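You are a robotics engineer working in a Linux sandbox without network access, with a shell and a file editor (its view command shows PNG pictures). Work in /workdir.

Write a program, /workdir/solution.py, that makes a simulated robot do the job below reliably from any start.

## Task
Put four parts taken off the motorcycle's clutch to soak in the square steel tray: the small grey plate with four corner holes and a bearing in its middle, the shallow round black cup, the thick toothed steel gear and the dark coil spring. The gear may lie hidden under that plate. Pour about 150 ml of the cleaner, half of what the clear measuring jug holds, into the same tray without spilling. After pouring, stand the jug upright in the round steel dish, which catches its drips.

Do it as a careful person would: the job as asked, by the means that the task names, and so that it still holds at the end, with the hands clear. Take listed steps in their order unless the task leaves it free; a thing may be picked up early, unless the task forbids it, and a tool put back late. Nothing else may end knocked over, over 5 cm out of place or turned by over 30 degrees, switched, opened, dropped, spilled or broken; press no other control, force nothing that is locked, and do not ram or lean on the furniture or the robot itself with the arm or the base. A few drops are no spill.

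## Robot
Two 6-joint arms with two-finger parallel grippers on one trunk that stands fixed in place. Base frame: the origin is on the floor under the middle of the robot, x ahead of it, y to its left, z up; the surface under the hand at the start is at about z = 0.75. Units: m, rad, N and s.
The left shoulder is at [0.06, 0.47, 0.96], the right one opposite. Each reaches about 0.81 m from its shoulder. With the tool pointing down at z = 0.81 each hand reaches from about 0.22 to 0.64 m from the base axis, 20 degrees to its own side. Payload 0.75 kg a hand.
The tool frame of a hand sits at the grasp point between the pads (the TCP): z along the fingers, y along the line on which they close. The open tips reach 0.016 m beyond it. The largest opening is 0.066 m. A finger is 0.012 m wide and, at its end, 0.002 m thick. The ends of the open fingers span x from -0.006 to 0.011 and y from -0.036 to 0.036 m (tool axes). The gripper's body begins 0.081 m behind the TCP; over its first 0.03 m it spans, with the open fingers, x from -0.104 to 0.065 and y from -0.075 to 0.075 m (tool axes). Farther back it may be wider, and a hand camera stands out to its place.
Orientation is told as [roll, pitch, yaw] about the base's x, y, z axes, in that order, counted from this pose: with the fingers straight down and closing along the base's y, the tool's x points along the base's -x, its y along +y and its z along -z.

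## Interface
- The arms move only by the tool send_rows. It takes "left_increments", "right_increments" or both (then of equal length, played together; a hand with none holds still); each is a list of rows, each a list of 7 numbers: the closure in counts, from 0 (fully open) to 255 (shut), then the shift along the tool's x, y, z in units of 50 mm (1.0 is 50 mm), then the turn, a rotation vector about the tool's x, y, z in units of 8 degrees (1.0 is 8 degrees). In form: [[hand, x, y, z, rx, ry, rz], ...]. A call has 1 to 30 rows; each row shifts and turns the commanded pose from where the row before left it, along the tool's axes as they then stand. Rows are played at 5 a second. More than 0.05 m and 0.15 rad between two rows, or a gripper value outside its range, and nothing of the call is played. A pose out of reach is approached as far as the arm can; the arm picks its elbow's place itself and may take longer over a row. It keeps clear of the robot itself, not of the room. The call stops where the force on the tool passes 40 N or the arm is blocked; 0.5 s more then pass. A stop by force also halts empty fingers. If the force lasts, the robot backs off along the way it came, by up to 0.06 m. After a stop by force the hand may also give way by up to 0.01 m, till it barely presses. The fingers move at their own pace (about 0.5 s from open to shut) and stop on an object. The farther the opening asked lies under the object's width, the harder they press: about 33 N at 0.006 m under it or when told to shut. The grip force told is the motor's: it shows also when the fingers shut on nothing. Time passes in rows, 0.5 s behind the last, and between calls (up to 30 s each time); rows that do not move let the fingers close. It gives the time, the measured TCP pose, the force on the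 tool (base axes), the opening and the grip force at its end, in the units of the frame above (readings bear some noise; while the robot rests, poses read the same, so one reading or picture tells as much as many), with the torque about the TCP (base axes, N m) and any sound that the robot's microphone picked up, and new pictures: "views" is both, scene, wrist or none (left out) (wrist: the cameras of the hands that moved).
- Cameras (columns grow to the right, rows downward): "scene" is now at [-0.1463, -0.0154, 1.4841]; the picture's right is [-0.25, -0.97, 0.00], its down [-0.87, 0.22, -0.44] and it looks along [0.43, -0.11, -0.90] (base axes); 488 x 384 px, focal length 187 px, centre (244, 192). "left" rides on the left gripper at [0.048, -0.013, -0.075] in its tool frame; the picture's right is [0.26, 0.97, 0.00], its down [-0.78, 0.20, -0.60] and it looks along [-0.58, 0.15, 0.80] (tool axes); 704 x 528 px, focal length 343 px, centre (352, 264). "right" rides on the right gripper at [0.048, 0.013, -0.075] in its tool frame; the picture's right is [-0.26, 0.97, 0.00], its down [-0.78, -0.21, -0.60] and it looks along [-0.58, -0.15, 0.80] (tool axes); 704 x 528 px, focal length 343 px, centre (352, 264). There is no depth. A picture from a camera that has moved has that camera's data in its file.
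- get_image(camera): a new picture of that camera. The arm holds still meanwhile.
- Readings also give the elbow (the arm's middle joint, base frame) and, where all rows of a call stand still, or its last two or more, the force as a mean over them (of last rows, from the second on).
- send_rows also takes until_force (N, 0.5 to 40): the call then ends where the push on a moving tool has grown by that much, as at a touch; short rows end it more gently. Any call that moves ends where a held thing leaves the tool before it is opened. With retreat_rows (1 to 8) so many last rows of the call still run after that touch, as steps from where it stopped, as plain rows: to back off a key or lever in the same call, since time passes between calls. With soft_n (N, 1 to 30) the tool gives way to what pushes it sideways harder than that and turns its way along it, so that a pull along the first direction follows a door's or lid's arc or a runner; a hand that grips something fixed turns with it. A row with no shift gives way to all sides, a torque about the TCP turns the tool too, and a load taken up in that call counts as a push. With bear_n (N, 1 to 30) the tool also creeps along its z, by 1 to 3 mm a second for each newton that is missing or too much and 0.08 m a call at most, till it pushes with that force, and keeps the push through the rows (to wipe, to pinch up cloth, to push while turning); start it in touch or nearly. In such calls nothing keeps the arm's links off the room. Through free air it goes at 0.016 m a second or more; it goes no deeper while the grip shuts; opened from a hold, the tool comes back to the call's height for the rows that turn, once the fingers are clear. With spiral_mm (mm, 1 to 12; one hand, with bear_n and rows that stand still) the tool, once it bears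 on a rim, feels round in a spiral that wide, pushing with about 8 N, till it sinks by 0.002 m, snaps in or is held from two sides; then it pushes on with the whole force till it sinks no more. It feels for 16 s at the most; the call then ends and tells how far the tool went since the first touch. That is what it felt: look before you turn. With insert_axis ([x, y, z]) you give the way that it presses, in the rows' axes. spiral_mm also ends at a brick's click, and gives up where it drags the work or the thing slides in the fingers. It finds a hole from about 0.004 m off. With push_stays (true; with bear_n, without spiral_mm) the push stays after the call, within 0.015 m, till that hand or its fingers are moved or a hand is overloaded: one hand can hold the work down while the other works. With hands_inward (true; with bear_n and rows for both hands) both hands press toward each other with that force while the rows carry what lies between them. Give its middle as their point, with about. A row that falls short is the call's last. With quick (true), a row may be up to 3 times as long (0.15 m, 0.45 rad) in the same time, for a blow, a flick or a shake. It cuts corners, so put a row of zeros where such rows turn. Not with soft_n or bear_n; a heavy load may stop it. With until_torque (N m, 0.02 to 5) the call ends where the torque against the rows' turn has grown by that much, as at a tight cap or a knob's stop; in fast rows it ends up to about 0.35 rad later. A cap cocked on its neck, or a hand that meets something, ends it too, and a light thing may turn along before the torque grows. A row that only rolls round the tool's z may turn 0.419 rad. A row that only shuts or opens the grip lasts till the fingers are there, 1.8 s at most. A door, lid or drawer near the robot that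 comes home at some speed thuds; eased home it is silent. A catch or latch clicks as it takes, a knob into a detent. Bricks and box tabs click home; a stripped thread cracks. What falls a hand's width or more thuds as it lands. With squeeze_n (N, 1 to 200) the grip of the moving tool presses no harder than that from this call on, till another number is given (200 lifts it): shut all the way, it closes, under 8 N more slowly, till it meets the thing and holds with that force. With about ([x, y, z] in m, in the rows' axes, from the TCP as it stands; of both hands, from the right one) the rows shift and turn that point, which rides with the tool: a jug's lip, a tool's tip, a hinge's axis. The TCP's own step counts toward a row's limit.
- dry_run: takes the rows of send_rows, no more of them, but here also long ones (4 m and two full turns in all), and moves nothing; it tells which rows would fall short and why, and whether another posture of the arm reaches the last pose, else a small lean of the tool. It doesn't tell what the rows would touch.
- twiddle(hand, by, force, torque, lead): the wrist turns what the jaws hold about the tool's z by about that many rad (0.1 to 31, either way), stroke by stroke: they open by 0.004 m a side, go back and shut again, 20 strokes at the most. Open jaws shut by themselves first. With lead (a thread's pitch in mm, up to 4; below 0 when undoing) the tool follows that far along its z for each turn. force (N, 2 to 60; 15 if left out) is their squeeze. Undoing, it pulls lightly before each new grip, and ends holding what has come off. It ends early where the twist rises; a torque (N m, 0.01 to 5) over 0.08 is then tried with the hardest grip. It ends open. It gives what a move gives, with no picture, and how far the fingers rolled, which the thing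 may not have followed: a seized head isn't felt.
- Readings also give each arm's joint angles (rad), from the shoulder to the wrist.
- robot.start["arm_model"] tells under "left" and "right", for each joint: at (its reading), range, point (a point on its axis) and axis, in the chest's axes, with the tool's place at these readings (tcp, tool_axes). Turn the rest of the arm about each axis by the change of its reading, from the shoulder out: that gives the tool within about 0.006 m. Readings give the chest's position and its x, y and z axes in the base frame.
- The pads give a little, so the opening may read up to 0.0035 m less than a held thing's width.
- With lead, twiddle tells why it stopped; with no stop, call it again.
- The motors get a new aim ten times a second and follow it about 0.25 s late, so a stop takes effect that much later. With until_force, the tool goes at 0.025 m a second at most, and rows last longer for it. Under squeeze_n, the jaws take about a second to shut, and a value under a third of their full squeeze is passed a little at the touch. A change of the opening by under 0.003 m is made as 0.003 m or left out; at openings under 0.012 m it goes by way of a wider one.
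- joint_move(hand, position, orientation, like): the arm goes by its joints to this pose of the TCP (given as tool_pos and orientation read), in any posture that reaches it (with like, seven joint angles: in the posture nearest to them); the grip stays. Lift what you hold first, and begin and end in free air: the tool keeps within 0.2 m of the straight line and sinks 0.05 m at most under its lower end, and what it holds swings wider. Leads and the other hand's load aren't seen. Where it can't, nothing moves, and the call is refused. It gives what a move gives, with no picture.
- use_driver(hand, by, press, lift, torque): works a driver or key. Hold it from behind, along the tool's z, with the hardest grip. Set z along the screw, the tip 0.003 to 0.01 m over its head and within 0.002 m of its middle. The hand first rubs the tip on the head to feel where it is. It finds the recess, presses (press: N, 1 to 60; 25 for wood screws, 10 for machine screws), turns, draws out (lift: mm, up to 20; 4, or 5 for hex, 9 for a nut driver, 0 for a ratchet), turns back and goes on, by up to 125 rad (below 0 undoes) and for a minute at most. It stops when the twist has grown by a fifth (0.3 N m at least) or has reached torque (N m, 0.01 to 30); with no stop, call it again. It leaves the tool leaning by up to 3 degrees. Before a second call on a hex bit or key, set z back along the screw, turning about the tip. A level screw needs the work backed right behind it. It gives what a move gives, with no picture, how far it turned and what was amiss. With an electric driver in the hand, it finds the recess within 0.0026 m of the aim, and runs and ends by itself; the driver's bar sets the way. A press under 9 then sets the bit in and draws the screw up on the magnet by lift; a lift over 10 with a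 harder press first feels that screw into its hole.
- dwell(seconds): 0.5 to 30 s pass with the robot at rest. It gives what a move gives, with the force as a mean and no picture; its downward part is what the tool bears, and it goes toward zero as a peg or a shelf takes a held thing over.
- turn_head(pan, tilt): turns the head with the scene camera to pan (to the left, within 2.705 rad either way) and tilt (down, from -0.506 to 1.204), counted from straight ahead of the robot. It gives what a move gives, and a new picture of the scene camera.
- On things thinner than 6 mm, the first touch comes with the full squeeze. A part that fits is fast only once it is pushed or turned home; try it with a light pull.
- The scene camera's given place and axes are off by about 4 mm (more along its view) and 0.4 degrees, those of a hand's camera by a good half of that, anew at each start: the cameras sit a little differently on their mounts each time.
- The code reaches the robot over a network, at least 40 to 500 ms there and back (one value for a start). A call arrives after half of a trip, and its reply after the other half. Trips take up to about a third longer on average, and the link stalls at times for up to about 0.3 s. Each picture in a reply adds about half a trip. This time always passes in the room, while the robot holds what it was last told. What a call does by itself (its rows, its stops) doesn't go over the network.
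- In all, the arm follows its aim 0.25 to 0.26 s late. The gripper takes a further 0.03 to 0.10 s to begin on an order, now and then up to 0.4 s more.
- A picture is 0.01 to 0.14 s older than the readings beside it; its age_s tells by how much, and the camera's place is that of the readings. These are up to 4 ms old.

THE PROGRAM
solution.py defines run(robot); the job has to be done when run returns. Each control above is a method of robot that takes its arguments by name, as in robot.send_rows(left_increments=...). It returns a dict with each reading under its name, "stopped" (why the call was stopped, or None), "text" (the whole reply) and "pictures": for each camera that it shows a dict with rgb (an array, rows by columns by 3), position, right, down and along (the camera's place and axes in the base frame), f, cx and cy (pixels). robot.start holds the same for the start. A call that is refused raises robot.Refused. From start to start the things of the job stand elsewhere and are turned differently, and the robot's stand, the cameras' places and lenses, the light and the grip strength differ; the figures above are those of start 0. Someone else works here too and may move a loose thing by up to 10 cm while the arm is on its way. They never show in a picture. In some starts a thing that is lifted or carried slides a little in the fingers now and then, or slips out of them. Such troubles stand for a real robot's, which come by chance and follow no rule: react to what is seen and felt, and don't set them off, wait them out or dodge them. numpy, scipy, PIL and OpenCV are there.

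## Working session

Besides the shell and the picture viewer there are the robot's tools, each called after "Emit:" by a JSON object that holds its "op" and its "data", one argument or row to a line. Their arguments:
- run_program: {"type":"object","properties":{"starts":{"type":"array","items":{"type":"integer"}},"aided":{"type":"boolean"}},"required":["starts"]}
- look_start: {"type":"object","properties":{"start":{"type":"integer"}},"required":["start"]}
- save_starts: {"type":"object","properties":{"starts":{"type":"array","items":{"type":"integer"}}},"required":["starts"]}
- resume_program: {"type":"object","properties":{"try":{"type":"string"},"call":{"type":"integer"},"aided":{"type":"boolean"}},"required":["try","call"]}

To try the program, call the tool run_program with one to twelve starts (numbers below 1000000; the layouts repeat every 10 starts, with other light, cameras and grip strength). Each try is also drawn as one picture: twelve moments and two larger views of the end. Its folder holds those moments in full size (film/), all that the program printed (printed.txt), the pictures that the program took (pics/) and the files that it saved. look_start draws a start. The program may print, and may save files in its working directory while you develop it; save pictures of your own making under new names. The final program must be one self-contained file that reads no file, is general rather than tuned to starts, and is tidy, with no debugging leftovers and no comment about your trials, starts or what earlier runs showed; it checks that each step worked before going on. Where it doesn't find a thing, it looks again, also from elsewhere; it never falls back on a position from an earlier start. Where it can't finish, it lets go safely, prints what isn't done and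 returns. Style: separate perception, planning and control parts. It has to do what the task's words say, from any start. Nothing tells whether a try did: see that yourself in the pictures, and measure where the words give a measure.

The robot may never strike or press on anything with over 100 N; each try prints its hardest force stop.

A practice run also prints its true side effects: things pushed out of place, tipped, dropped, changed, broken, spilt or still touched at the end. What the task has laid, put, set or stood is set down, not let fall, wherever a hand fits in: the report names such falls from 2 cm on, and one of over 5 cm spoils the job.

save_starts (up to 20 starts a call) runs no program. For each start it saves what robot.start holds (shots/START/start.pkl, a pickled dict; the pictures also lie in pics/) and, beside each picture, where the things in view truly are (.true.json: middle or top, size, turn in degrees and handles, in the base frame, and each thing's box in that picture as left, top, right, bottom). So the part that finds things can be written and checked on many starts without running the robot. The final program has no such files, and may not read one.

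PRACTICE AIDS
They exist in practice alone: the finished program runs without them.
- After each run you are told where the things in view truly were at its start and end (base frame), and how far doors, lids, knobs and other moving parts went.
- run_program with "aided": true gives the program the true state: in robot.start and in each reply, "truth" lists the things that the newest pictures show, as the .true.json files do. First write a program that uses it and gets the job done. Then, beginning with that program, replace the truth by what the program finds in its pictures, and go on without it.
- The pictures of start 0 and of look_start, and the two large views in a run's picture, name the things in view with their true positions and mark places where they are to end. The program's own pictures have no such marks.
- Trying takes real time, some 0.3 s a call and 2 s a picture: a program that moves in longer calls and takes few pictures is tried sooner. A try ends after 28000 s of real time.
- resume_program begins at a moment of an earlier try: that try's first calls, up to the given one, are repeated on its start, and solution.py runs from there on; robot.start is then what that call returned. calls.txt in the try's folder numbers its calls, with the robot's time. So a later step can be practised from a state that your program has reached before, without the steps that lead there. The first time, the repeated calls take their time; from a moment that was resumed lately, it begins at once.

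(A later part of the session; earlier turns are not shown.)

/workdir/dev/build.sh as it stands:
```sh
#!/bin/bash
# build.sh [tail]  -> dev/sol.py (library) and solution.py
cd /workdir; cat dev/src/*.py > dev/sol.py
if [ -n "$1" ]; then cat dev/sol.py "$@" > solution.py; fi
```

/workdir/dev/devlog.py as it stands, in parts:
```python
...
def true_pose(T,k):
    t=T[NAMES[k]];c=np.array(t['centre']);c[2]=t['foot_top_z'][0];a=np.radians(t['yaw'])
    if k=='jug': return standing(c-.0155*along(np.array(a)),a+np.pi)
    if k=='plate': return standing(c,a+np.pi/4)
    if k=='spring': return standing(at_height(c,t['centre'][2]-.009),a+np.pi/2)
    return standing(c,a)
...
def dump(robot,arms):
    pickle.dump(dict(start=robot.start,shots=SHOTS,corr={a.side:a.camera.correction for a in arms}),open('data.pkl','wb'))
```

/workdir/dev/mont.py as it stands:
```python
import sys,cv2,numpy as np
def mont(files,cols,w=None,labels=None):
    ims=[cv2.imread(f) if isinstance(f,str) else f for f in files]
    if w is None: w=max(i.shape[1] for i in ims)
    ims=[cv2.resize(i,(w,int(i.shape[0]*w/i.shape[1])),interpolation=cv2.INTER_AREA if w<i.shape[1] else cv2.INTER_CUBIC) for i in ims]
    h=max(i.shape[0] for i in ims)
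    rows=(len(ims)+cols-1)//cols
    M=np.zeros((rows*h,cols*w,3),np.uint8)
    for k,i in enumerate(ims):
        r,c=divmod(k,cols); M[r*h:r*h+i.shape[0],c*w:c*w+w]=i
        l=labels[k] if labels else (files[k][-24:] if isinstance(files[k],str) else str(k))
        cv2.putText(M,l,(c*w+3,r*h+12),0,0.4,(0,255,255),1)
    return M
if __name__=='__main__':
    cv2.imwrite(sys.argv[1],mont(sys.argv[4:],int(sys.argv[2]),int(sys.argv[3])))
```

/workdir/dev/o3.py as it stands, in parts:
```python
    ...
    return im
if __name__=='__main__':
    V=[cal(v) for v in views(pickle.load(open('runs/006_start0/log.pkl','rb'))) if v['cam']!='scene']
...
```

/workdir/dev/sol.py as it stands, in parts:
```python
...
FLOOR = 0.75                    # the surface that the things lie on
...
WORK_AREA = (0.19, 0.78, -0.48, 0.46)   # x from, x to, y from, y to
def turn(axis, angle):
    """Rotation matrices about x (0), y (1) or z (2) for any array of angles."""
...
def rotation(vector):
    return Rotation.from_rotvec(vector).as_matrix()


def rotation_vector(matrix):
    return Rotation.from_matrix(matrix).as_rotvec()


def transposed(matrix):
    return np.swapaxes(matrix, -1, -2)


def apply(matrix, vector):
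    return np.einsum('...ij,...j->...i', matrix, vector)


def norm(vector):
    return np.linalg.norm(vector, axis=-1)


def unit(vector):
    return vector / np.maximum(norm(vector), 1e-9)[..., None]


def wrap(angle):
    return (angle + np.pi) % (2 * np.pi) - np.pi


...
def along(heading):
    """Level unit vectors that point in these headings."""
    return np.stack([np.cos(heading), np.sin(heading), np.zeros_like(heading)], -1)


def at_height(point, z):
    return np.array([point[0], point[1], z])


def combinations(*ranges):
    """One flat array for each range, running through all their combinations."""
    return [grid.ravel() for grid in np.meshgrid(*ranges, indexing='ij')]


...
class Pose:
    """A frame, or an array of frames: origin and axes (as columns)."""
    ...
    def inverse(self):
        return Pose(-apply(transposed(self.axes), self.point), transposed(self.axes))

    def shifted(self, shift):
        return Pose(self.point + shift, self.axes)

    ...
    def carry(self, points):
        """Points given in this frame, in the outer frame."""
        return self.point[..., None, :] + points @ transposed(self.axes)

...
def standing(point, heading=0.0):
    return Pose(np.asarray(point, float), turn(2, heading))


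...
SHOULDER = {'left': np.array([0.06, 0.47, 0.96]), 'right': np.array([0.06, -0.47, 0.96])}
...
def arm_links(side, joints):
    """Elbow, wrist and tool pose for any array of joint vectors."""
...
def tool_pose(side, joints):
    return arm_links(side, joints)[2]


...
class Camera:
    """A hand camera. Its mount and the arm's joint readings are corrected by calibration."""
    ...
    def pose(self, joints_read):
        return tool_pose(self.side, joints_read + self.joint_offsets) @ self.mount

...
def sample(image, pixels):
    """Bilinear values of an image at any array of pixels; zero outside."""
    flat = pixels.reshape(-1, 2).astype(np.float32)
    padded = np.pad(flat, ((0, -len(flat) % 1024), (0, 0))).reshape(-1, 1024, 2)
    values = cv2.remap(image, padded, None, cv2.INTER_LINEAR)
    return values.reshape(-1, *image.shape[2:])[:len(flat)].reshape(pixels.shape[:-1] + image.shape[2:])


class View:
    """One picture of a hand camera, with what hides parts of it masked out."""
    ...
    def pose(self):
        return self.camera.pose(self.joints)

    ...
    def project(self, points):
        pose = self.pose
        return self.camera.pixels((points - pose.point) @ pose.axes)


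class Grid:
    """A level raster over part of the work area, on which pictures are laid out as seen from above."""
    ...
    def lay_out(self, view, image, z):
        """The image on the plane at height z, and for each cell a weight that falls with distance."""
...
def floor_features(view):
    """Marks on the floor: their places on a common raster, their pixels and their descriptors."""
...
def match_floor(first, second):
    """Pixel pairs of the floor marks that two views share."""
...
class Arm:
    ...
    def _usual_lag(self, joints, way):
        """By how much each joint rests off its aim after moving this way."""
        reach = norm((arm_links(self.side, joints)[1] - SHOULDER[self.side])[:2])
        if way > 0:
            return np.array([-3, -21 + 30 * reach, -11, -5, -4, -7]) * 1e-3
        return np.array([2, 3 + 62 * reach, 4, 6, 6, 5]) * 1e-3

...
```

```bash
cd /workdir; python - <<'E'
import re
p='dev/src/60_arm.py';s=open(p).read()
s=s.replace("[-3, -21 + 30 * reach, -11, -5, -4, -7]","[-3, -10 + 30 * reach, -2, -7, -4, -4]").replace("[2, 3 + 62 * reach, 4, 6, 6, 5]","[3, 14 + 62 * reach, 14, 6, 5, 5]")
open(p,'w').write(s)
E
dev/build.sh; cat > dev/load.py <<'E'
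import sys,pickle,glob,time;sys.path.insert(0,'dev')
exec(open('dev/sol.py').read());exec(open('dev/devlog.py').read())
from mont import mont
def load(run):
    D=pickle.load(open(run+'/data.pkl','rb'));C={h:Camera(h,D['start']) for h in SHOULDER}
    for h in C: C[h].correction=D['corr'][h]
    V=[]
    for s in D['shots']:
        v=View(C[s['side']],s['pic'],s['bend'],s['hiding']);v.tag=s['tag'];v.truth=s['truth'];v.n=s['n'];v.shot=s;V.append(v)
    return V
RUNS=['runs/010_start1']+sorted(glob.glob('runs/011_*'))
def flat(v,o,a,b,n,res,gamma=.7):
    I,J=np.meshgrid(np.arange(n),np.arange(n),indexing='ij')
    P=o+(I[...,None]-n/2)*res*np.array(a)+(J[...,None]-n/2)*res*np.array(b)
    im=cv2.remap(v.rgb,v.project(P).astype(np.float32),None,cv2.INTER_CUBIC).clip(0,1)
    return np.ascontiguousarray((255*im[...,::-1]**gamma).astype(np.uint8))
def ticks(im,res):
    n=len(im);s=int(round(.01/res))
    for k in range(n//2%s,n,s):
        im[k,n//2%s::s]=(0,0,255) if k==n//2 else (0,255,255);im[k,n//2]=(0,0,255);im[k,:4]=im[-4:,k]=(0,255,255)
    return im
def bgr(v,g=.8): return np.ascontiguousarray((255*v.rgb[...,::-1]**g).astype(np.uint8))
E
cat > dev/t4.py <<'E'
exec(open('dev/load.py').read())
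ims=[];lab=[]
for run in (RUNS[0],'runs/011_start9'):
    V=load(run)
    for k,tag,z,res,idx in (('tray','tray',.79,.0005,0),('tray','tray',.79,.0005,1),('dish','dish',.781,.0005,0),('plate','plate',.773,.0002,0),('plate','plate',.78,.0002,1),('cup','plate',.768,.0002,0),('jug','jug',.895,.0005,4),('jug','jug',.885,.0005,5)):
        v=[v for v in V if v.tag==tag][idx];p=true_pose(v.truth,k)
        ims.append(ticks(flat(v,at_height(p.point,z),-p.axes[:,1],p.axes[:,0],480,res),res));lab.append(f'{k} {z}')
cv2.imwrite('out/m.png',mont(ims,4,480,lab))
E
python dev/t4.py
```

```text
(no output)
```

View /workdir/out/m.png

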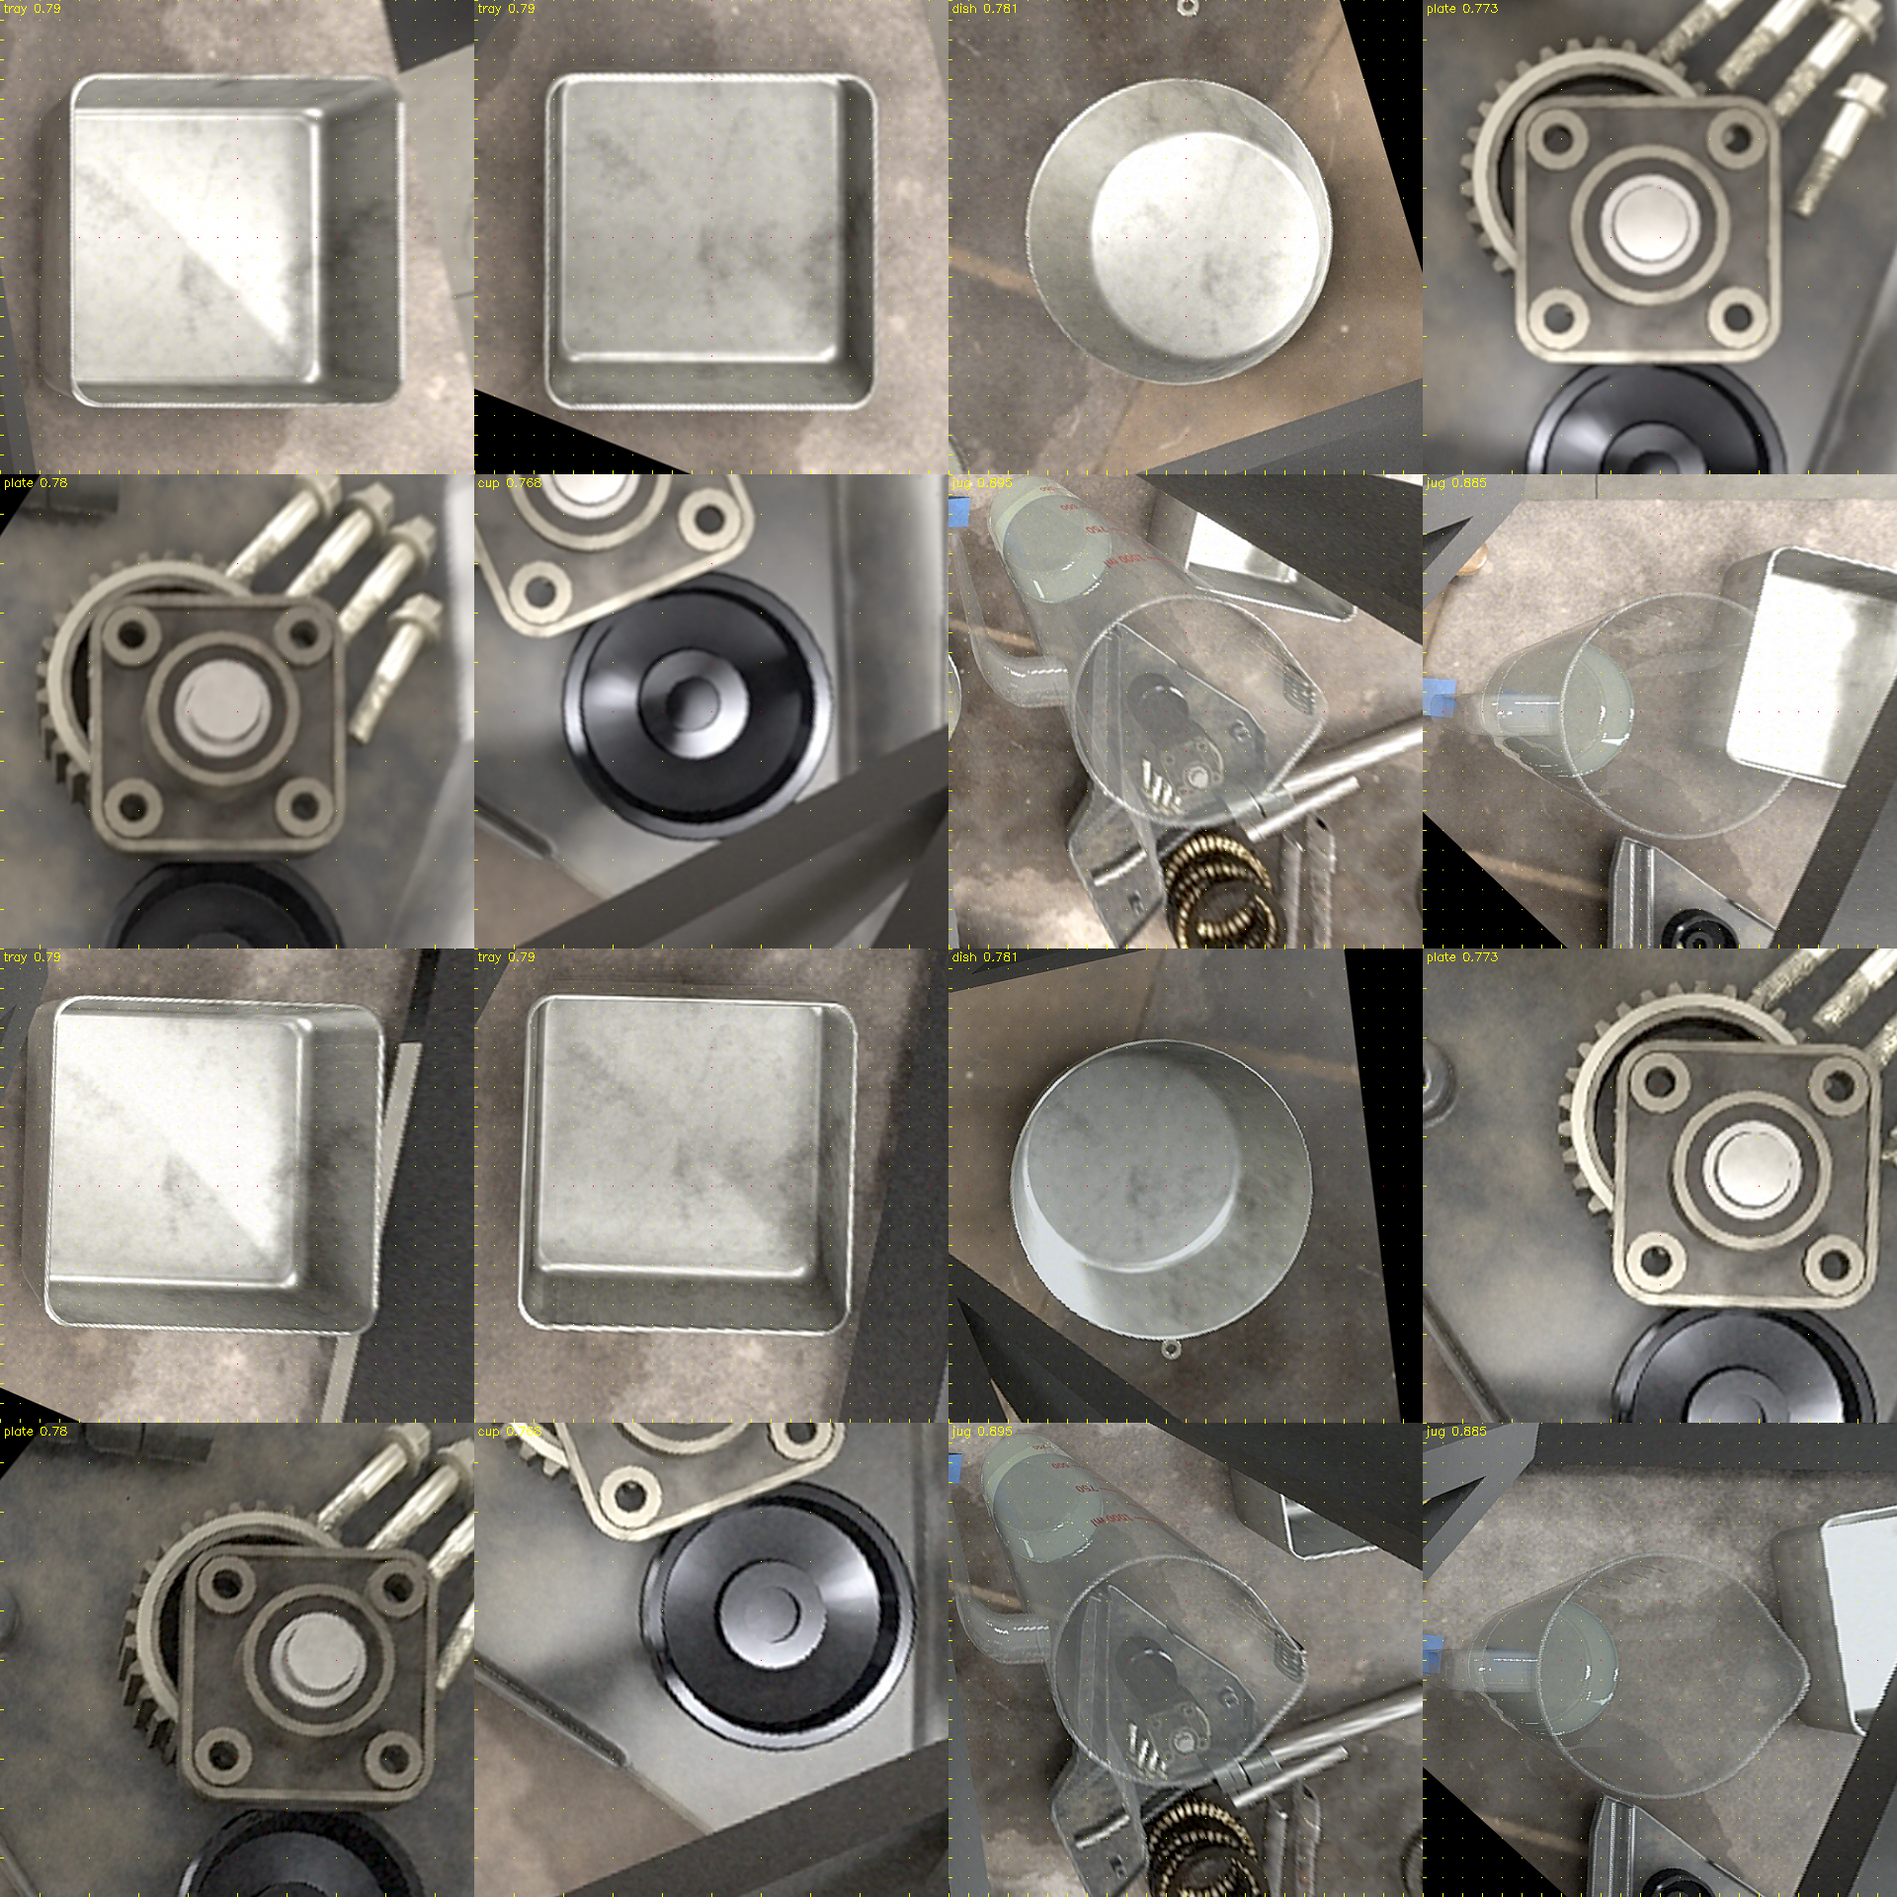

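```bash
cd /workdir/dev/src
cat > 30_find.py <<'E'
# ======================================================================================
# Perception: finding things by their edges
# ======================================================================================

def edge_field(grey, faintest=0.004):
    """For each pixel the direction of its edge, as a vector at twice the angle of length up to 1."""
    smooth = cv2.GaussianBlur(grey, (0, 0), 0.7)
    across, down = cv2.Sobel(smooth, -1, 1, 0, scale=0.125), cv2.Sobel(smooth, -1, 0, 1, scale=0.125)
    energy = across ** 2 + down ** 2
    scale = energy + 0.6 * cv2.GaussianBlur(energy, (0, 0), 3) + faintest ** 2
    return np.dstack([down ** 2 - across ** 2, -2 * across * down]) / scale[..., None]


def doubled(directions):
    x, y = np.moveaxis(unit(directions), -1, 0)
    return np.stack([x * x - y * y, 2 * x * y], -1)


def edges_of(view, blur):
    """A view's edge field, spread by so many pixels, with the mask as its third channel."""
    if blur not in view.cache:
        field = cv2.GaussianBlur(edge_field(view.grey) * view.free[..., None], (0, 0), blur)
        view.cache[blur] = np.dstack([field, view.free])
    return view.cache[blur]


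def curve(points):
    """Rows of place and direction along a closed line."""
    return np.c_[points, unit(np.roll(points, -1, 0) - np.roll(points, 1, 0))]


def circle(radius, z, count=48, centre=(0, 0)):
    return curve(np.reshape(radius, (-1, 1)) * along(np.arange(count) * 2 * np.pi / count) + at_height(centre, z))


def segment(start, end, count):
    return np.c_[np.linspace(start, end, count), np.tile(unit(np.subtract(end, start)), (count, 1))]


def rounded_square(half, corner, z, count):
    straight = half - corner
    side = segment((half, -straight, z), (half, straight, z), count // 4)
    bend = circle(corner, z, 16, (straight, straight))[1:4]
    return np.concatenate([turned(np.r_[side, bend], quarter * np.pi / 2) for quarter in range(4)])


def turned(outline, heading):
    return (outline.reshape(-1, 3) @ turn(2, heading).T).reshape(-1, 6)


def outline_fit(views, places, directions, blur):
    """How well each of several placed outlines lies on the views' edges, from about 0 to 1."""
    total, weight = 0.0, 0.0
    for view in views:
        here, there = (places(view), directions(view)) if callable(places) else (places, directions)
        pixels = view.project(here)
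        edges = sample(edges_of(view, blur), pixels)
        nearness = min(1.5, (0.3 / norm(here.mean((0, 1)) - view.pose.point)) ** 2)
        total += nearness * (edges[..., :2] * doubled(view.project(here + 5e-4 * there) - pixels)).sum(-1).mean(-1)
        weight += nearness * edges[..., 2].mean(-1)
    return total / (weight + 0.1)


def pose_fit(views, outline, poses, blur):
    return outline_fit(views, poses.carry(outline[:, :3]), outline[:, 3:] @ transposed(poses.axes), blur)


def polish(fit, pose, spread, blurs=(3, 3, 2, 2, 1, 1, 1, 1), pivot=0.0):
    """The pose nearby that fits best, and its fit. The spread covers shifts, then turns about a pivot's height."""
    draw = np.random.default_rng(0).standard_normal
    centre = pose.point + pivot * pose.axes[:, 2]

    def moved(changes):
        spin = rotation(changes[:, 3:])
        return Pose(centre + changes[:, :3] + spin @ (pose.point - centre), spin @ pose.axes)

    best, spread = np.zeros(6), np.array(spread, float)
    for blur in blurs:
        changes = best + spread * draw((40 * np.count_nonzero(spread), 6))
        changes[0] = best
        elite = changes[np.argsort(-fit(moved(changes), blur))[:len(changes) // 12]]
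        best, spread = elite.mean(0), 0.65 * elite.std(0) + 0.3 * spread
    return moved(best[None])[0], fit(moved(best[None]), blurs[-1])[0]


def plane_edges(views, grid, z):
    """The edges at height z on which the views agree, on a raster."""
    total, weights = np.zeros(grid.shape + (2,), np.float32), np.zeros(grid.shape, np.float32)
    for view in views:
        image, weight = grid.lay_out(view, view.grey, z)
        weight = cv2.erode(weight, np.ones((5, 5), np.uint8))
        total += edge_field(image) * weight[..., None]
        weights += weight
    return total / (weights[..., None] + 0.3)


def peaks(score, count, apart):
    """The cells of the highest separate peaks of a map."""
    cells = np.argwhere(score >= cv2.dilate(score, np.ones((apart, apart), np.uint8)))
    return cells[np.argsort(-score[tuple(cells.T)])[:count]]


def candidates(views, outline, area, foot, headings, count=4):
    """Poses in an area at which the level lines of an outline show best."""
    grid = Grid(area, 0.001)
    fields = {z: cv2.GaussianBlur(plane_edges(views, grid, foot + z), (0, 0), 1.2)[::2, ::2] for z in set(outline[:, 2])}
    half = int(norm(outline[:, :2]).max() / 0.002) + 1
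    scores = []
    for heading in headings:
        score = 0
        for z, field in fields.items():
            line = turned(outline[outline[:, 2] == z], heading)
            kernel = np.zeros((2 * half + 1, 2 * half + 1, 2), np.float32)
            np.add.at(kernel, tuple(np.round(line[:, :2].T / 0.002).astype(int) + half), doubled(line[:, [4, 3]]))
            score += sum(cv2.filter2D(field[..., i], -1, kernel[..., i], borderType=cv2.BORDER_CONSTANT) for i in (0, 1))
        scores.append(score)
    best = np.argmax(scores, 0)
    return [standing([grid.x[2 * i], grid.y[2 * j], foot], headings[best[i, j]])
            for i, j in peaks(np.max(scores, 0), count, 9)]


def around(point, reach):
    return point[0] - reach, point[0] + reach, point[1] - reach, point[1] + reach


def jug_rim():
    angle = wrap(np.arange(96) * 2 * np.pi / 96)
    return circle(0.0588 + 0.0113 * np.exp(-(np.abs(angle) / 0.36) ** 1.8), 0.1445, 96)


PLATE_HOLES = [circle(radius, 0.005, 12, (x, y)) for x in (-0.018, 0.018) for y in (-0.018, 0.018)
               for radius in (0.003, 0.0062)]
OUTLINES = {
    'tray': rounded_square(0.0835, 0.014, 0.04, 120),
    'dish': circle(0.0765, 0.031, 120),
    'jug': jug_rim(),
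    'plate': np.concatenate([rounded_square(0.0265, 0.009, 0.005, 48), *PLATE_HOLES,
                             circle(0.0155, 0.009, 32), circle(0.0097, 0.009, 24)]),
    'cup': np.concatenate([circle(0.0272, 0.015, 64), circle(0.0243, 0.015, 48), circle(0.011, 0.012, 24)]),
}


E
cd /workdir; dev/build.sh; cat > dev/t5.py <<'E'
exec(open('dev/load.py').read())
for run in RUNS:
    V=load(run);S=[v for v in V if v.tag=='survey'];T=V[-1].truth;o=run[-7:]
    for k,foot,H in (('tray',.75,np.arange(30)*np.pi/60),('dish',.75,[0.]),('jug',.75,np.arange(24)*np.pi/12),('plate',.768,np.arange(12)*np.pi/24),('cup',.753,[0.])):
        t=time.time();C=candidates(S,OUTLINES[k],WORK_AREA,foot,H,3);tp=true_pose(T,k)
        fit=lambda p,b:pose_fit(S,OUTLINES[k],p,b)
        R=[polish(fit,c,[.002,.002,.0015,0,0,.05*(len(H)>1)]) for c in C];R.sort(key=lambda r:-r[1]);p=R[0][0]
        per=2*np.pi if k=='jug' else np.pi/2
        o+=f' | {k} '+' '.join(f'{x:.1f}' for x in (p.point-tp.point)*1e3)+(f' {np.degrees(wrap((p.heading()-tp.heading())*2*np.pi/per)*per/2/np.pi):.1f}°' if len(H)>1 else '')+' '+' '.join(f'{r[1]:.2f}'[1:] for r in R[:2])
    print(o,round(time.time()-t,1))
E
OMP_NUM_THREADS=1 python dev/t5.py
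```

```text
_start1 | tray 1.3 1.3 -1.5 0.1° .57 .21 | dish 2.4 4.9 -1.8 .48 .19 | jug 2.2 1.9 -0.7 2.1° .42 .16 | plate 0.1 3.9 2.0 0.4° .33 .14 | cup 0.8 3.3 -0.9 .38 .20 2.3
_start0 | tray 0.3 -1.6 -1.6 -0.4° .59 .34 | dish -1.5 -0.4 -0.0 .49 .20 | jug -0.5 -1.6 0.2 -0.2° .47 .15 | plate -1.2 -1.8 1.4 -0.4° .33 .14 | cup -1.4 -1.6 -0.7 .39 .21 2.2
start12 | tray 9.2 -3.3 -1.2 -0.3° .58 .33 | dish 5.2 -3.8 1.0 .49 .18 | jug 7.2 -1.5 0.4 -1.3° .51 .13 | plate 6.8 -4.5 1.4 -0.4° .35 .13 | cup 7.1 -4.7 -1.0 .39 .21 2.2
start15 | tray -7.5 5.5 -1.4 1.8° .57 .31 | dish 4.1 10.9 -0.5 .48 .17 | jug -1.8 6.0 0.3 1.8° .48 .13 | plate -4.0 12.1 0.3 1.3° .34 .11 | cup -3.0 10.7 -1.8 .38 .21 2.3
_start2 | tray 9.5 -2.8 -1.2 -0.1° .57 .31 | dish 7.0 -2.4 0.3 .48 .18 | jug 8.5 -1.0 0.1 -1.7° .50 .13 | plate 7.8 -3.5 1.3 -0.3° .36 .13 | cup 8.1 -3.8 -1.0 .39 .21 2.3
_start3 | tray -3.7 1.9 -2.3 0.6° .57 .28 | dish -3.5 5.7 -1.8 .47 .19 | jug -3.2 2.9 -0.6 -0.0° .44 .14 | plate -5.8 4.1 0.4 0.1° .32 .13 | cup -4.9 4.0 -2.8 .37 .21 2.2
_start4 | tray 4.6 -5.0 -0.5 -1.0° .59 .31 | dish -0.7 -7.2 1.1 .47 .19 | jug 0.1 -6.0 1.4 -0.9° .45 .10 | plate 2.7 -9.3 0.9 -1.0° .35 .13 | cup 2.6 -8.9 -1.1 .39 .22 2.3
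_start5 | tray -7.0 5.2 -1.2 1.7° .58 .33 | dish 3.9 10.7 -0.6 .48 .17 | jug -1.9 6.9 0.2 1.7° .48 .14 | plate -4.2 12.0 0.3 1.2° .35 .12 | cup -3.2 10.7 -2.1 .39 .21 2.1
_start6 | tray 1.1 -2.9 -1.6 -0.6° .60 .31 | dish -3.8 -3.0 1.0 .46 .20 | jug -1.8 -2.8 0.5 0.6° .49 .15 | plate -1.4 -4.4 2.0 -0.7° .34 .14 | cup -0.7 -4.3 -0.8 .39 .21 1.8
_start7 | tray 3.1 6.7 -0.8 0.6° .55 .34 | dish 11.0 11.4 -1.6 .45 .20 | jug 6.7 5.7 0.1 2.9° .43 .17 | plate 3.8 12.1 -0.1 1.0° .27 .12 | cup 3.4 10.6 -1.6 .36 .22 2.1
_start8 | tray 0.4 -2.2 -1.0 0.1° .60 .33 | dish -0.2 -0.3 2.2 .49 .21 | jug -0.9 -2.2 1.5 -0.0° .46 .16 | plate -0.7 -0.9 1.0 0.1° .35 .13 | cup -0.5 -1.6 -1.0 .39 .23 2.2
_start9 | tray 12.3 -8.0 -0.7 -1.6° .57 .46 | dish 2.8 -10.5 -2.3 .47 .17 | jug 6.6 -8.8 -0.7 -2.1° .45 .16 | plate 8.2 -13.0 0.1 -1.1° .33 .12 | cup 8.4 -12.6 -1.9 .35 .20 2.0
```

```bash
cd /workdir; cat > dev/t6.py <<'E'
exec(open('dev/load.py').read())
import os
def pairs(run,V):
    f=run+'/pairs.pkl'
    if os.path.exists(f): return pickle.load(open(f,'rb'))
    F=[floor_features(v) for v in V];ends=[];rays=[]
    for i,j in itertools.combinations(range(len(V)),2):
        p=match_floor(F[i],F[j])
        if p is not None: ends+=[(i,j)]*len(p[0]);rays.append(np.stack([V[i].camera.rays(p[0]),V[j].camera.rays(p[1])],1))
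    r=np.array(ends),np.concatenate(rays);pickle.dump(r,open(f,'wb'));return r
def torque(h,q):
    def U(q):
        e,w,t=arm_links(h,q);S=SHOULDER[h]
        return 9.81*(.79*(S+.7*(e-S))[2]+.73*(e+.6*(w-e))[2]+.7*(w+.1*t.axes[:,2])[2])
    return np.array([-(U(q+1e-4*np.eye(6)[i])-U(q))/1e-4 for i in range(6)])
sp=np.r_[np.radians([.5,.5,.7,2,2,2]),[.0025]*3,np.radians([.25]*3),[.006]*3,[.003]*3,np.radians([.5]*2),np.radians([.1,.2,1,1])]
def solve(V,ends,rays,use,sub=None):
    if sub is not None: m=(ends<sub).all(1);ends,rays=ends[m],rays[m]
    ends,rays=ends[::2],rays[::2]
    n=len(sp);idx=np.array([i for i in range(2*n) if i%n in use]);TQ=[torque(v.camera.side,v.joints) for v in V]
    def mis(s):
        x=np.zeros(2*n);x[idx]=s;x=x.reshape(2,n)*sp;P=[]
        for v,tq in zip(V,TQ):
            h=v.camera.side;c=x[int(h=='right')];q=v.joints+c[:6];q[1:5]+=c[20:24]*tq[1:5];e,w,t=arm_links(h,q)
            t=t.shifted(unit(e-SHOULDER[h])*c[15]+unit(w-e)*c[16]);B=rotation([c[18],c[19],0]);t=Pose(SHOULDER[h]+c[12:15]+B@(t.point-SHOULDER[h]),B@t.axes)
            P.append(t@Pose(c[6:9],rotation(c[9:12]))@v.camera.told_mount)
        eyes=np.array([p.point for p in P])[ends];sight=apply(np.array([p.axes for p in P])[ends],rays)
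        d=(FLOOR-eyes[...,2])/np.minimum(sight[...,2],-.05);m=eyes+sight*d[...,None]
        return (m[:,0]-m[:,1])[:,:2]/d.mean(1,keepdims=True)*343
    C={v.camera.side:v.camera.correction for v in V}
    s=(np.array([np.r_[C[h],np.zeros(n-12)] for h in SHOULDER])/sp).ravel()[idx]
    for tol in (5,3,2,1.5,1,.8,.7,.7,.7,.7):
        e=mis(s);J=np.stack([(mis(s+d)-e).ravel()/1e-3 for d in np.eye(len(s))*1e-3],1);W=J.T*np.repeat(.6/(1+(norm(e)/tol)**2)**2,2)
        s=s-np.linalg.solve(W@J+np.eye(len(s)),W@e.ravel()+s)
    e=norm(mis(s));x=np.zeros(2*n);x[idx]=s
    return (e<.7).mean(),np.median(e),x.reshape(2,n)*sp
if __name__=='__main__':
 np.set_printoptions(precision=1)
 for run in sys.argv[1:]:
    V=load(run);ends,rays=pairs(run,V);sd=np.array([v.camera.side=='left' for v in V]);print(run,len(ends),'cross',(sd[ends[:,0]]!=sd[ends[:,1]]).sum())
    for name,use in (('base',range(12)),('+shift',range(15)),('+links',range(17)),('+tilt',range(20)),('+sag',range(24))):
        a,b,x=solve(V,ends,rays,set(use));print(' ',name,round(a,3),round(b,2),*[f'{np.degrees(c[:6])} {c[12:17]*1e3} {np.degrees(c[18:])*10}' for c in x])
E
OMP_NUM_THREADS=1 python dev/t6.py runs/011_start7 runs/011_start2 > out/a.txt & OMP_NUM_THREADS=1 python dev/t6.py runs/011_start9 runs/011_start5; wait; cat out/a.txt
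```

```text
runs/011_start9 11752 cross 5544
  base 0.32 1.03 [-0.3 -0.1  0.   4.1 -4.5  3. ] [0. 0. 0. 0. 0.] [0. 0. 0. 0. 0. 0.] [-0.6  0.6 -0.3 -2.   0.4  3.2] [0. 0. 0. 0. 0.] [0. 0. 0. 0. 0. 0.]
  +shift 0.413 0.83 [-0.3 -0.2 -0.2  4.2 -4.4  3. ] [-1.   2.  -1.1  0.   0. ] [0. 0. 0. 0. 0. 0.] [-0.4  0.4 -0.3 -2.   0.4  3.2] [ 1.  -2.  -0.4  0.   0. ] [0. 0. 0. 0. 0. 0.]
  +links 0.422 0.82 [-0.3 -0.2 -0.2  4.2 -4.4  3. ] [-1.1  1.8 -1.4  0.7 -0.6] [0. 0. 0. 0. 0. 0.] [-0.4  0.4 -0.3 -2.   0.4  3.2] [ 1.1 -1.8 -0.5 -0.9 -0.1] [0. 0. 0. 0. 0. 0.]
  +tilt 0.533 0.64 [-0.4 -0.7 -0.2  4.2 -4.4  3. ] [ 0.6  1.   2.7  0.7 -1.8] [5.8 9.8 0.  0.  0.  0. ] [-0.4  0.5 -0.3 -1.9  0.4  3.2] [-0.6 -1.  -1.1  0.1  0.2] [-0.6 -3.6  0.   0.   0.   0. ]
  +sag 0.564 0.6 [-0.4 -1.1 -0.3  4.2 -4.3  3. ] [ 0.7  1.   1.7  0.3 -1.4] [ 8.  11.5  0.   0.4 -3.5 -3.5] [-0.3  0.2 -0.3 -1.9  0.4  3.2] [-0.7 -1.  -1.2  0.2  0.9] [-0.7 -3.4  0.2  0.2  0.2 -0.1]
runs/011_start5 11875 cross 5510
  base 0.463 0.75 [-1.6  0.5 -0.2  0.8  3.7 -2. ] [0. 0. 0. 0. 0.] [0. 0. 0. 0. 0. 0.] [ 0.9 -0.   0.1  0.9 -3.  -0.2] [0. 0. 0. 0. 0.] [0. 0. 0. 0. 0. 0.]
  +shift 0.593 0.58 [-0.7  0.5 -0.2  0.8  3.7 -2. ] [6.9 1.3 0.5 0.  0. ] [0. 0. 0. 0. 0. 0.] [ 0.1  0.   0.1  0.9 -3.1 -0.3] [-6.9 -1.3  0.4  0.   0. ] [0. 0. 0. 0. 0. 0.]
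  +links 0.604 0.57 [-0.7  0.4 -0.2  0.8  3.6 -2. ] [ 7.   0.2 -0.1 -1.  -0.7] [0. 0. 0. 0. 0. 0.] [ 0.1  0.1  0.   0.9 -3.1 -0.3] [-7.  -0.2 -0.   0.1 -0.7] [0. 0. 0. 0. 0. 0.]
  +tilt 0.644 0.52 [-0.7  0.4 -0.2  0.9  3.6 -2. ] [ 6.9 -0.1 -0.5 -0.9 -0.6] [ 0.3 -1.6  0.   0.   0.   0. ] [ 0.1 -0.1  0.1  0.9 -3.1 -0.3] [-6.9  0.1 -0.1 -0.  -0.4] [-1.4 -0.6  0.   0.   0.   0. ]
  +sag 0.665 0.49 [-0.7 -0.2  0.3  0.9  3.7 -2. ] [ 7.   0.3 -1.5 -0.9  0.4] [ 1.7 -0.8  0.3 -0.9 -2.5 -1.3] [ 0.1  0.3  0.2  0.9 -3.1 -0.2] [-7.  -0.3  0.   0.1 -1.1] [-1.4 -1.1 -0.3 -0.7 -0.3 -0.3]
runs/011_start7 15785 cross 7299
  base 0.278 1.18 [ 0.2  0.1  0.2 -4.   0.8  1.2] [0. 0. 0. 0. 0.] [0. 0. 0. 0. 0. 0.] [ 2.2  0.7 -0.4 -2.8 -4.9  2. ] [0. 0. 0. 0. 0.] [0. 0. 0. 0. 0. 0.]
  +shift 0.369 0.93 [ 0.8  0.1  0.2 -4.   0.8  1.1] [ 5.3 -2.2 -0.3  0.   0. ] [0. 0. 0. 0. 0. 0.] [ 1.4  1.  -0.2 -3.  -5.   2.2] [-5.3  2.2  1.9  0.   0. ] [0. 0. 0. 0. 0. 0.]
  +links 0.396 0.89 [ 0.8  0.1  0.2 -4.   0.9  1.2] [ 5.  -1.4  1.3  0.2  1.7] [0. 0. 0. 0. 0. 0.] [ 1.4  0.8 -0.3 -2.9 -5.   2.2] [-5.   1.4 -1.5  1.5 -2.4] [0. 0. 0. 0. 0. 0.]
  +tilt 0.534 0.66 [ 0.7 -0.3  0.3 -4.   0.9  1.1] [ 5.8 -3.   1.7  0.3  0.8] [4.3 1.5 0.  0.  0.  0. ] [ 1.4  0.6 -0.  -2.8 -5.1  2.2] [-5.8  3.   0.4  0.2  0.2] [-3.1 -5.3  0.   0.   0.   0. ]
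  +sag 0.59 0.58 [ 0.6 -0.3  0.4 -4.   0.9  1.1] [ 5.8 -3.   1.4  0.3  0.6] [ 4.7  1.7 -0.1 -0.2 -0.8 -1. ] [ 1.3  0.2 -0.6 -2.7 -5.   2. ] [-5.8  3.  -1.1  0.9  0.6] [-4.8 -3.4  0.1  1.8 -4.3 -4. ]
runs/011_start2 11592 cross 4849
  base 0.645 0.53 [-0.5  0.2 -0.5  2.2 -2.1 -1.9] [0. 0. 0. 0. 0.] [0. 0. 0. 0. 0. 0.] [-0.2 -0.1 -0.1 -0.7 -1.1  0.3] [0. 0. 0. 0. 0.] [0. 0. 0. 0. 0. 0.]
  +shift 0.647 0.53 [-0.4  0.2 -0.5  2.2 -2.1 -1.9] [ 1.  -0.1 -0.2  0.   0. ] [0. 0. 0. 0. 0. 0.] [-0.3 -0.1 -0.  -0.7 -1.1  0.3] [-1.   0.1 -0.3  0.   0. ] [0. 0. 0. 0. 0. 0.]
  +links 0.651 0.52 [-0.4  0.2 -0.5  2.2 -2.1 -1.9] [ 1.  -0.5 -0.7  0.2 -0.8] [0. 0. 0. 0. 0. 0.] [-0.3 -0.1 -0.  -0.7 -1.1  0.3] [-1.   0.5 -0.4 -0.6 -0.3] [0. 0. 0. 0. 0. 0.]
  +tilt 0.677 0.51 [-0.4  0.2 -0.5  2.2 -2.1 -1.9] [ 1.  -0.3 -0.6 -0.  -0.8] [-0.6  0.8  0.   0.   0.   0. ] [-0.3 -0.  -0.1 -0.7 -1.1  0.3] [-1.   0.3 -0.2 -0.6 -0.2] [0.6 0.5 0.  0.  0.  0. ]
  +sag 0.703 0.47 [-0.4  0.6 -0.6  2.2 -2.1 -1.9] [ 1.  -0.  -0.7 -0.  -1.7] [-0.7  0.8 -0.3 -0.5 -0.8  0.2] [-0.3 -0.3 -0.1 -0.7 -1.1  0.3] [-1.   0.  -0.6 -0.4  0.5] [ 0.2  0.7  0.2  0.3 -0.7 -1.2]
```

```bash
cd /workdir; cat > dev/t7.py <<'E'
__name__='x';exec(open('dev/t6.py').read())
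import scipy.sparse as ssp
def freeba(run):
    V=load(run);ends,rays=pairs(run,V);n=len(V)
    P=np.array([v.pose.point for v in V]);A=np.array([v.pose.axes for v in V])
    def marks(P,A):
        s=apply(A,rays);d=(FLOOR-P[...,2])/np.minimum(s[...,2],-.05);return (P+s*d[...,None])[...,:2],d
    for tol in (8,5,3,2,1.5,1,.8,.7,.6,.6,.6,.6):
        m,d=marks(P[ends],A[ends]);k=343/d.mean(1)[:,None];e=(m[:,0]-m[:,1])*k
        J=np.zeros((len(e),2,2,6))
        for j in range(6):
            x=np.eye(6)[j]*1e-6;m1,d1=marks(P[ends]+x[:3],rotation(x[3:])@A[ends]);J[:,:,0,j]=(m1-m)[:,0]*k/1e-6-e*((d1-d)[:,:1]/d.sum(1)[:,None])/1e-6;J[:,:,1,j]=-(m1-m)[:,1]*k/1e-6-e*((d1-d)[:,1:]/d.sum(1)[:,None])/1e-6
        cols=np.broadcast_to(ends[:,None,:,None]*6+np.arange(6),J.shape)
        M=ssp.csr_matrix((J.ravel(),(np.repeat(np.arange(2*len(e)),12),cols.ravel())),shape=(2*len(e),6*n));W=ssp.diags(np.repeat(1/(1+(norm(e)/tol)**2)**2,2))
        x=-np.linalg.solve((M.T@W@M).toarray()+np.diag(np.tile([1/.004**2]*3+[1/.01**2]*3,n)),M.T@W@e.ravel()).reshape(n,6)
        P=P+x[:,:3];A=rotation(x[:,3:])@A
    print(run,(norm(e)<.7).mean(),np.median(norm(e)))
    class FV(View): pose=property(lambda s:s.fixed)
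    for v,p,a in zip(V,P,A): v.__class__=FV;v.fixed=Pose(p,a)
    S=V[:14];a=[];b=[]
    for k,foot,H in (('tray',.75,np.arange(30)*np.pi/60),('dish',.75,[0.]),('jug',.75,np.arange(24)*np.pi/12),('plate',.768,np.arange(12)*np.pi/24),('cup',.753,[0.])):
        tp=true_pose(V[-1].truth,k);c=candidates(S,OUTLINES[k],around(tp.point,.12),foot,H,1)[0]
        p=polish(lambda p,b:pose_fit(V,OUTLINES[k],p,b),c,[.002,.002,.0015,0,0,.05*(len(H)>1)])[0];a.append(p.point);b.append(tp.point)
    a,b=np.array(a),np.array(b);z=lambda p:p[:,0]+1j*p[:,1];c=np.linalg.lstsq(np.c_[z(a),np.ones(5)],z(b),rcond=None)[0]
    print('scale',abs(c[0]).round(4),'resid',np.abs(c[0]*z(a)+c[1]-z(b))*1e3,'dz',(a-b)[:,2]*1e3)
    out=[]
    for v in V:
        w=c[0]*(v.fixed.point[0]+1j*v.fixed.point[1])+c[1];out.append((v.camera.side,v.joints,v.camera.told_mount.point,v.camera.told_mount.axes,np.array([w.real,w.imag,FLOOR+abs(c[0])*(v.fixed.point[2]-FLOOR)]),turn(2,np.angle(c[0]))@v.fixed.axes,(ends==len(out)).sum()))
    pickle.dump(out,open(run+'/free.pkl','wb'))
np.set_printoptions(precision=1)
for r in sys.argv[1:]: freeba(r)
E
OMP_NUM_THREADS=1 python dev/t7.py runs/011_start7 runs/011_start2 runs/011_start4 > out/a.txt & OMP_NUM_THREADS=1 python dev/t7.py runs/011_start9 runs/011_start5 runs/010_start1; wait; cat out/a.txt
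cat > dev/t8.py <<'E'
__name__='x';exec(open('dev/t6.py').read())
np.set_printoptions(precision=1)
for run in sys.argv[1:]:
  D=pickle.load(open(run+'/free.pkl','rb'))
  for h in SHOULDER:
    print(run,h)
    for s,q,mp,ma,p,a,n in D:
        if s==h:
            t=Pose(p,a)@Pose(mp,ma).inverse();r=tool_pose(h,q);print(n,q,(r.point*100).round(),'dp',(t.point-r.point)*1e3,'tool',r.axes.T@(t.point-r.point)*1e3,'dR',np.degrees(rotation_vector(t.axes@r.axes.T)),'tool',np.degrees(rotation_vector(r.axes.T@t.axes)))
E
python dev/t8.py runs/011_start7
```

```text
runs/011_start9 0.8255616065350578 0.32041743806256384
scale 1.0051 resid [0.3 0.3 0.7 0.2 0.2] dz [-1.3 -0.5  0.1  1.1 -0.6]
runs/011_start5 0.794778947368421 0.32024818201042665
scale 1.0027 resid [0.5 0.4 1.  0.3 0.3] dz [-1.5 -0.1  0.9  1.2 -0.5]
runs/010_start1 0.8938833394993217 0.2520241869698292
scale 1.0053 resid [0.5 0.1 0.6 0.4 0.2] dz [-1.8 -0.5  0.3  1.  -0.9]
runs/011_start7 0.8670256572695597 0.25273126488393666
scale 0.9983 resid [0.4 0.6 0.7 0.7 0.4] dz [-0.9  1.6  1.3  1.7 -0.3]
runs/011_start2 0.8295376121463078 0.2806642830927506
scale 1.0028 resid [0.4 0.5 0.9 0.3 0.2] dz [-1.1  0.4  0.8  1.2 -0.6]
runs/011_start4 0.8074398249452954 0.29823897815218314
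scale 0.9998 resid [0.8 0.7 1.4 0.3 0.3] dz [-0.7  0.3  1.2  1.4 -0.6]
runs/011_start7 left
815 [0.6 0.  1.9 0.1 1.5 0.1] [29. 31. 96.] dp [ 6.4  4.6 -2.7] tool [-4.3  7.1  1.3] dR [ 4.1 -1.5 -1.7] tool [-4.6  0.5  0.3]
1077 [0.1 0.4 1.3 0.8 1.8 0.7] [ 45.  29. 102.] dp [ -1.6  -0.6 -11.9] tool [-7.  4.  9.] dR [ 4.7  0.8 -1.7] tool [-4.5 -2.  -1.2]
1589 [0.8 0.3 1.6 0.7 0.6 2.2] [ 39.   1. 102.] dp [ -5.1  -2.7 -12.2] tool [-8.8  5.5  8.6] dR [ 3.3 -1.3 -2.1] tool [-0.2 -2.9  3. ]
1734 [ 1.2  0.8  0.7 -0.3  1.9 -0.4] [27.  0. 97.] dp [ 3.1 -2.1 -0.1] tool [-2.   3.2  0.1] dR [ 2.  -3.7  0.6] tool [-3.3  2.4 -1.2]
1382 [ 1.1  0.6  1.2 -0.7  1.7 -1.9] [38. 13. 98.] dp [ 2.2 -1.7  6.4] tool [ 5.4 -1.  -4.3] dR [ 2.1 -3.7 -0.6] tool [ 1.6  4.  -0.6]
1430 [ 1.5  0.3  1.4 -0.9  1.2 -2.8] [ 26.  -2. 106.] dp [ 3.7 -1.3  6.5] tool [ 3.8 -6.5 -1.1] dR [ 0.7 -3.7 -0.3] tool [3.4 0.9 1.3]
1533 [ 1.3  0.   1.8 -0.8  0.7 -1.8] [ 30.   4. 105.] dp [ 1.1 -3.2 -0.5] tool [1.  2.2 2.4] dR [ 1.6 -3.  -1. ] tool [0.8 1.7 3. ]
652 [0.5 1.  1.  1.2 0.6 1.3] [62.  4. 88.] dp [ -7.2 -10.2 -12.9] tool [-4.5 12.5 12.1] dR [ 3.4 -0.3 -2.7] tool [-2.4 -2.4  2.8]
441 [0.5 1.  0.8 1.  1.1 0.8] [56.  3. 87.] dp [ -4.1  -5.5 -14. ] tool [-2.3  8.3 13. ] dR [ 4.  -0.5 -2. ] tool [-3.9 -1.7  1.4]
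224 [0.4 0.7 1.5 1.2 0.5 1.1] [60. 16. 86.] dp [-6.1 -9.9 -9.6] tool [ 1.8 11.5  9.6] dR [ 2.8 -0.1 -3.3] tool [-2.4 -1.2  3.4]
417 [0.3 0.6 1.6 1.  0.7 1.1] [55. 21. 85.] dp [ -5.5  -6.2 -10.4] tool [-0.6  8.5 10.2] dR [ 3.2  0.6 -3.2] tool [-3.  -2.2  2.7]
405 [0.4 0.9 1.  0.5 1.1 1.5] [55. 15. 85.] dp [-1.   1.  -9.9] tool [-4.9  2.3  8.4] dR [ 4.3 -0.4 -1.7] tool [-1.8 -4.   1.5]
999 [0.3 0.4 1.6 1.1 1.7 0.6] [ 37.  18. 102.] dp [ -6.2  -1.8 -13.9] tool [-7.4  8.8 10.2] dR [ 4.4  0.1 -2.9] tool [-5.  -1.1 -1.3]
1302 [1.1 0.4 1.4 0.4 1.4 1.3] [19.  2. 96.] dp [ 6.3  4.1 -9.2] tool [-10.    2.8   5.8] dR [ 3.1 -3.2 -1.3] tool [-2.6 -3.8  0.7]
1269 [ 1.4  0.9  0.9 -0.3  1.2  1.3] [23. -9. 86.] dp [ 7.1 -2.3  2. ] tool [-7.6 -1.4  0.5] dR [ 1.5 -3.8 -0.8] tool [-1.5 -3.6  1.5]
1086 [ 1.3  0.5  1.7 -0.6  0.6  1.3] [26. -2. 87.] dp [ 2.2 -5.9  0.9] tool [-4.2 -4.1  2.3] dR [ 1.5 -3.  -2.1] tool [-1.  -1.5  3.5]
904 [ 1.1  0.5  1.6 -0.2  0.9  0.2] [29.  3. 86.] dp [ 4.3 -2.8 -1.7] tool [-4.2  2.   2.7] dR [ 2.2 -2.7 -2. ] tool [-3.   0.2  2.6]
runs/011_start7 right
1042 [0.6 0.  1.9 0.1 1.5 0.1] [ 29. -31.  96.] dp [ 2.6  8.2 -6.7] tool [-7.7  5.9  4.8] dR [-0.7 -5.7 -0.5] tool [ 2.9 -4.9  1.3]
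1332 [0.1 0.4 1.3 0.8 1.8 0.7] [ 45. -29. 102.] dp [ -3.3   4.8 -14.5] tool [-6.4 -2.7 14. ] dR [-4.2 -2.7 -3.3] tool [-0.4 -5.5  2.2]
1418 [0.8 0.3 1.6 0.7 0.6 2.2] [ 39.  -1. 102.] dp [-6.8  9.4  0.1] tool [ 4.5 -9.1  5.5] dR [ 0.5 -4.  -2.6] tool [-4.3  1.6 -1.2]
1442 [ 1.2  0.8  0.7 -0.3  1.9 -0.4] [27. -0. 97.] dp [-6.4 22.6 -6.5] tool [-23.7   5.4  -0.9] dR [ 3.  -5.1 -0.3] tool [ 4.9 -2.5  2.1]
1252 [ 1.1  0.6  1.2 -0.7  1.7 -1.9] [ 38. -13.  98.] dp [-6.6 23.  -3.2] tool [ -6.7 -19.1 -13.1] dR [ 2.5 -4.9  3.2] tool [3.7 4.9 1.5]
1159 [ 1.5  0.3  1.4 -0.9  1.2 -2.8] [ 26.   2. 105.] dp [-22.3  25.5   1.3] tool [ 22.6 -21.6 -13.1] dR [ 3.6 -2.6  3.8] tool [-0.8  5.8 -0.2]
1660 [ 1.3  0.   1.8 -0.8  0.7 -1.8] [ 30.  -4. 105.] dp [-26.5  25.5   3.8] tool [ -7.6 -35.2  -8.1] dR [ 3.1 -2.   3.8] tool [ 4.4  2.7 -1.3]
1728 [ 0.7  0.2  1.6 -0.2  1.6 -0.8] [ 36. -27.  98.] dp [ 1.6 14.8 -4.1] tool [-15.3  -1.8  -1.2] dR [ 0.5 -5.9  0.6] tool [ 5.8 -0.5  1.4]
1183 [ 0.6 -0.2  2.1  0.1  1.3 -0.4] [ 26. -29.  97.] dp [ 2.5 10.2 -3.9] tool [-10.1   3.1   3.9] dR [-0.3 -5.5 -0.9] tool [ 4.7 -3.   0.7]
856 [ 1.1 -0.   2.  -0.1  1.3  0.5] [ 21. -21.  96.] dp [-2.1 17.7 -3.7] tool [-8.5 16.   1.4] dR [ 2.4 -4.7 -0.1] tool [ 0.6 -5.2  0.7]
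647 [0.4 0.4 1.5 0.3 1.3 0.8] [ 44. -25.  92.] dp [ 0.5  3.5 -6.4] tool [-0.6  2.4  6.8] dR [-1.9 -5.  -1.6] tool [-1.2 -5.4  0.6]
592 [ 0.1  0.3  1.5  0.3  1.3 -0.1] [ 49. -36.  97.] dp [ 1.8  0.6 -2.4] tool [-1.7 -0.4  2.5] dR [-3.  -4.3 -1.8] tool [ 3.6 -4.2  0.5]
```

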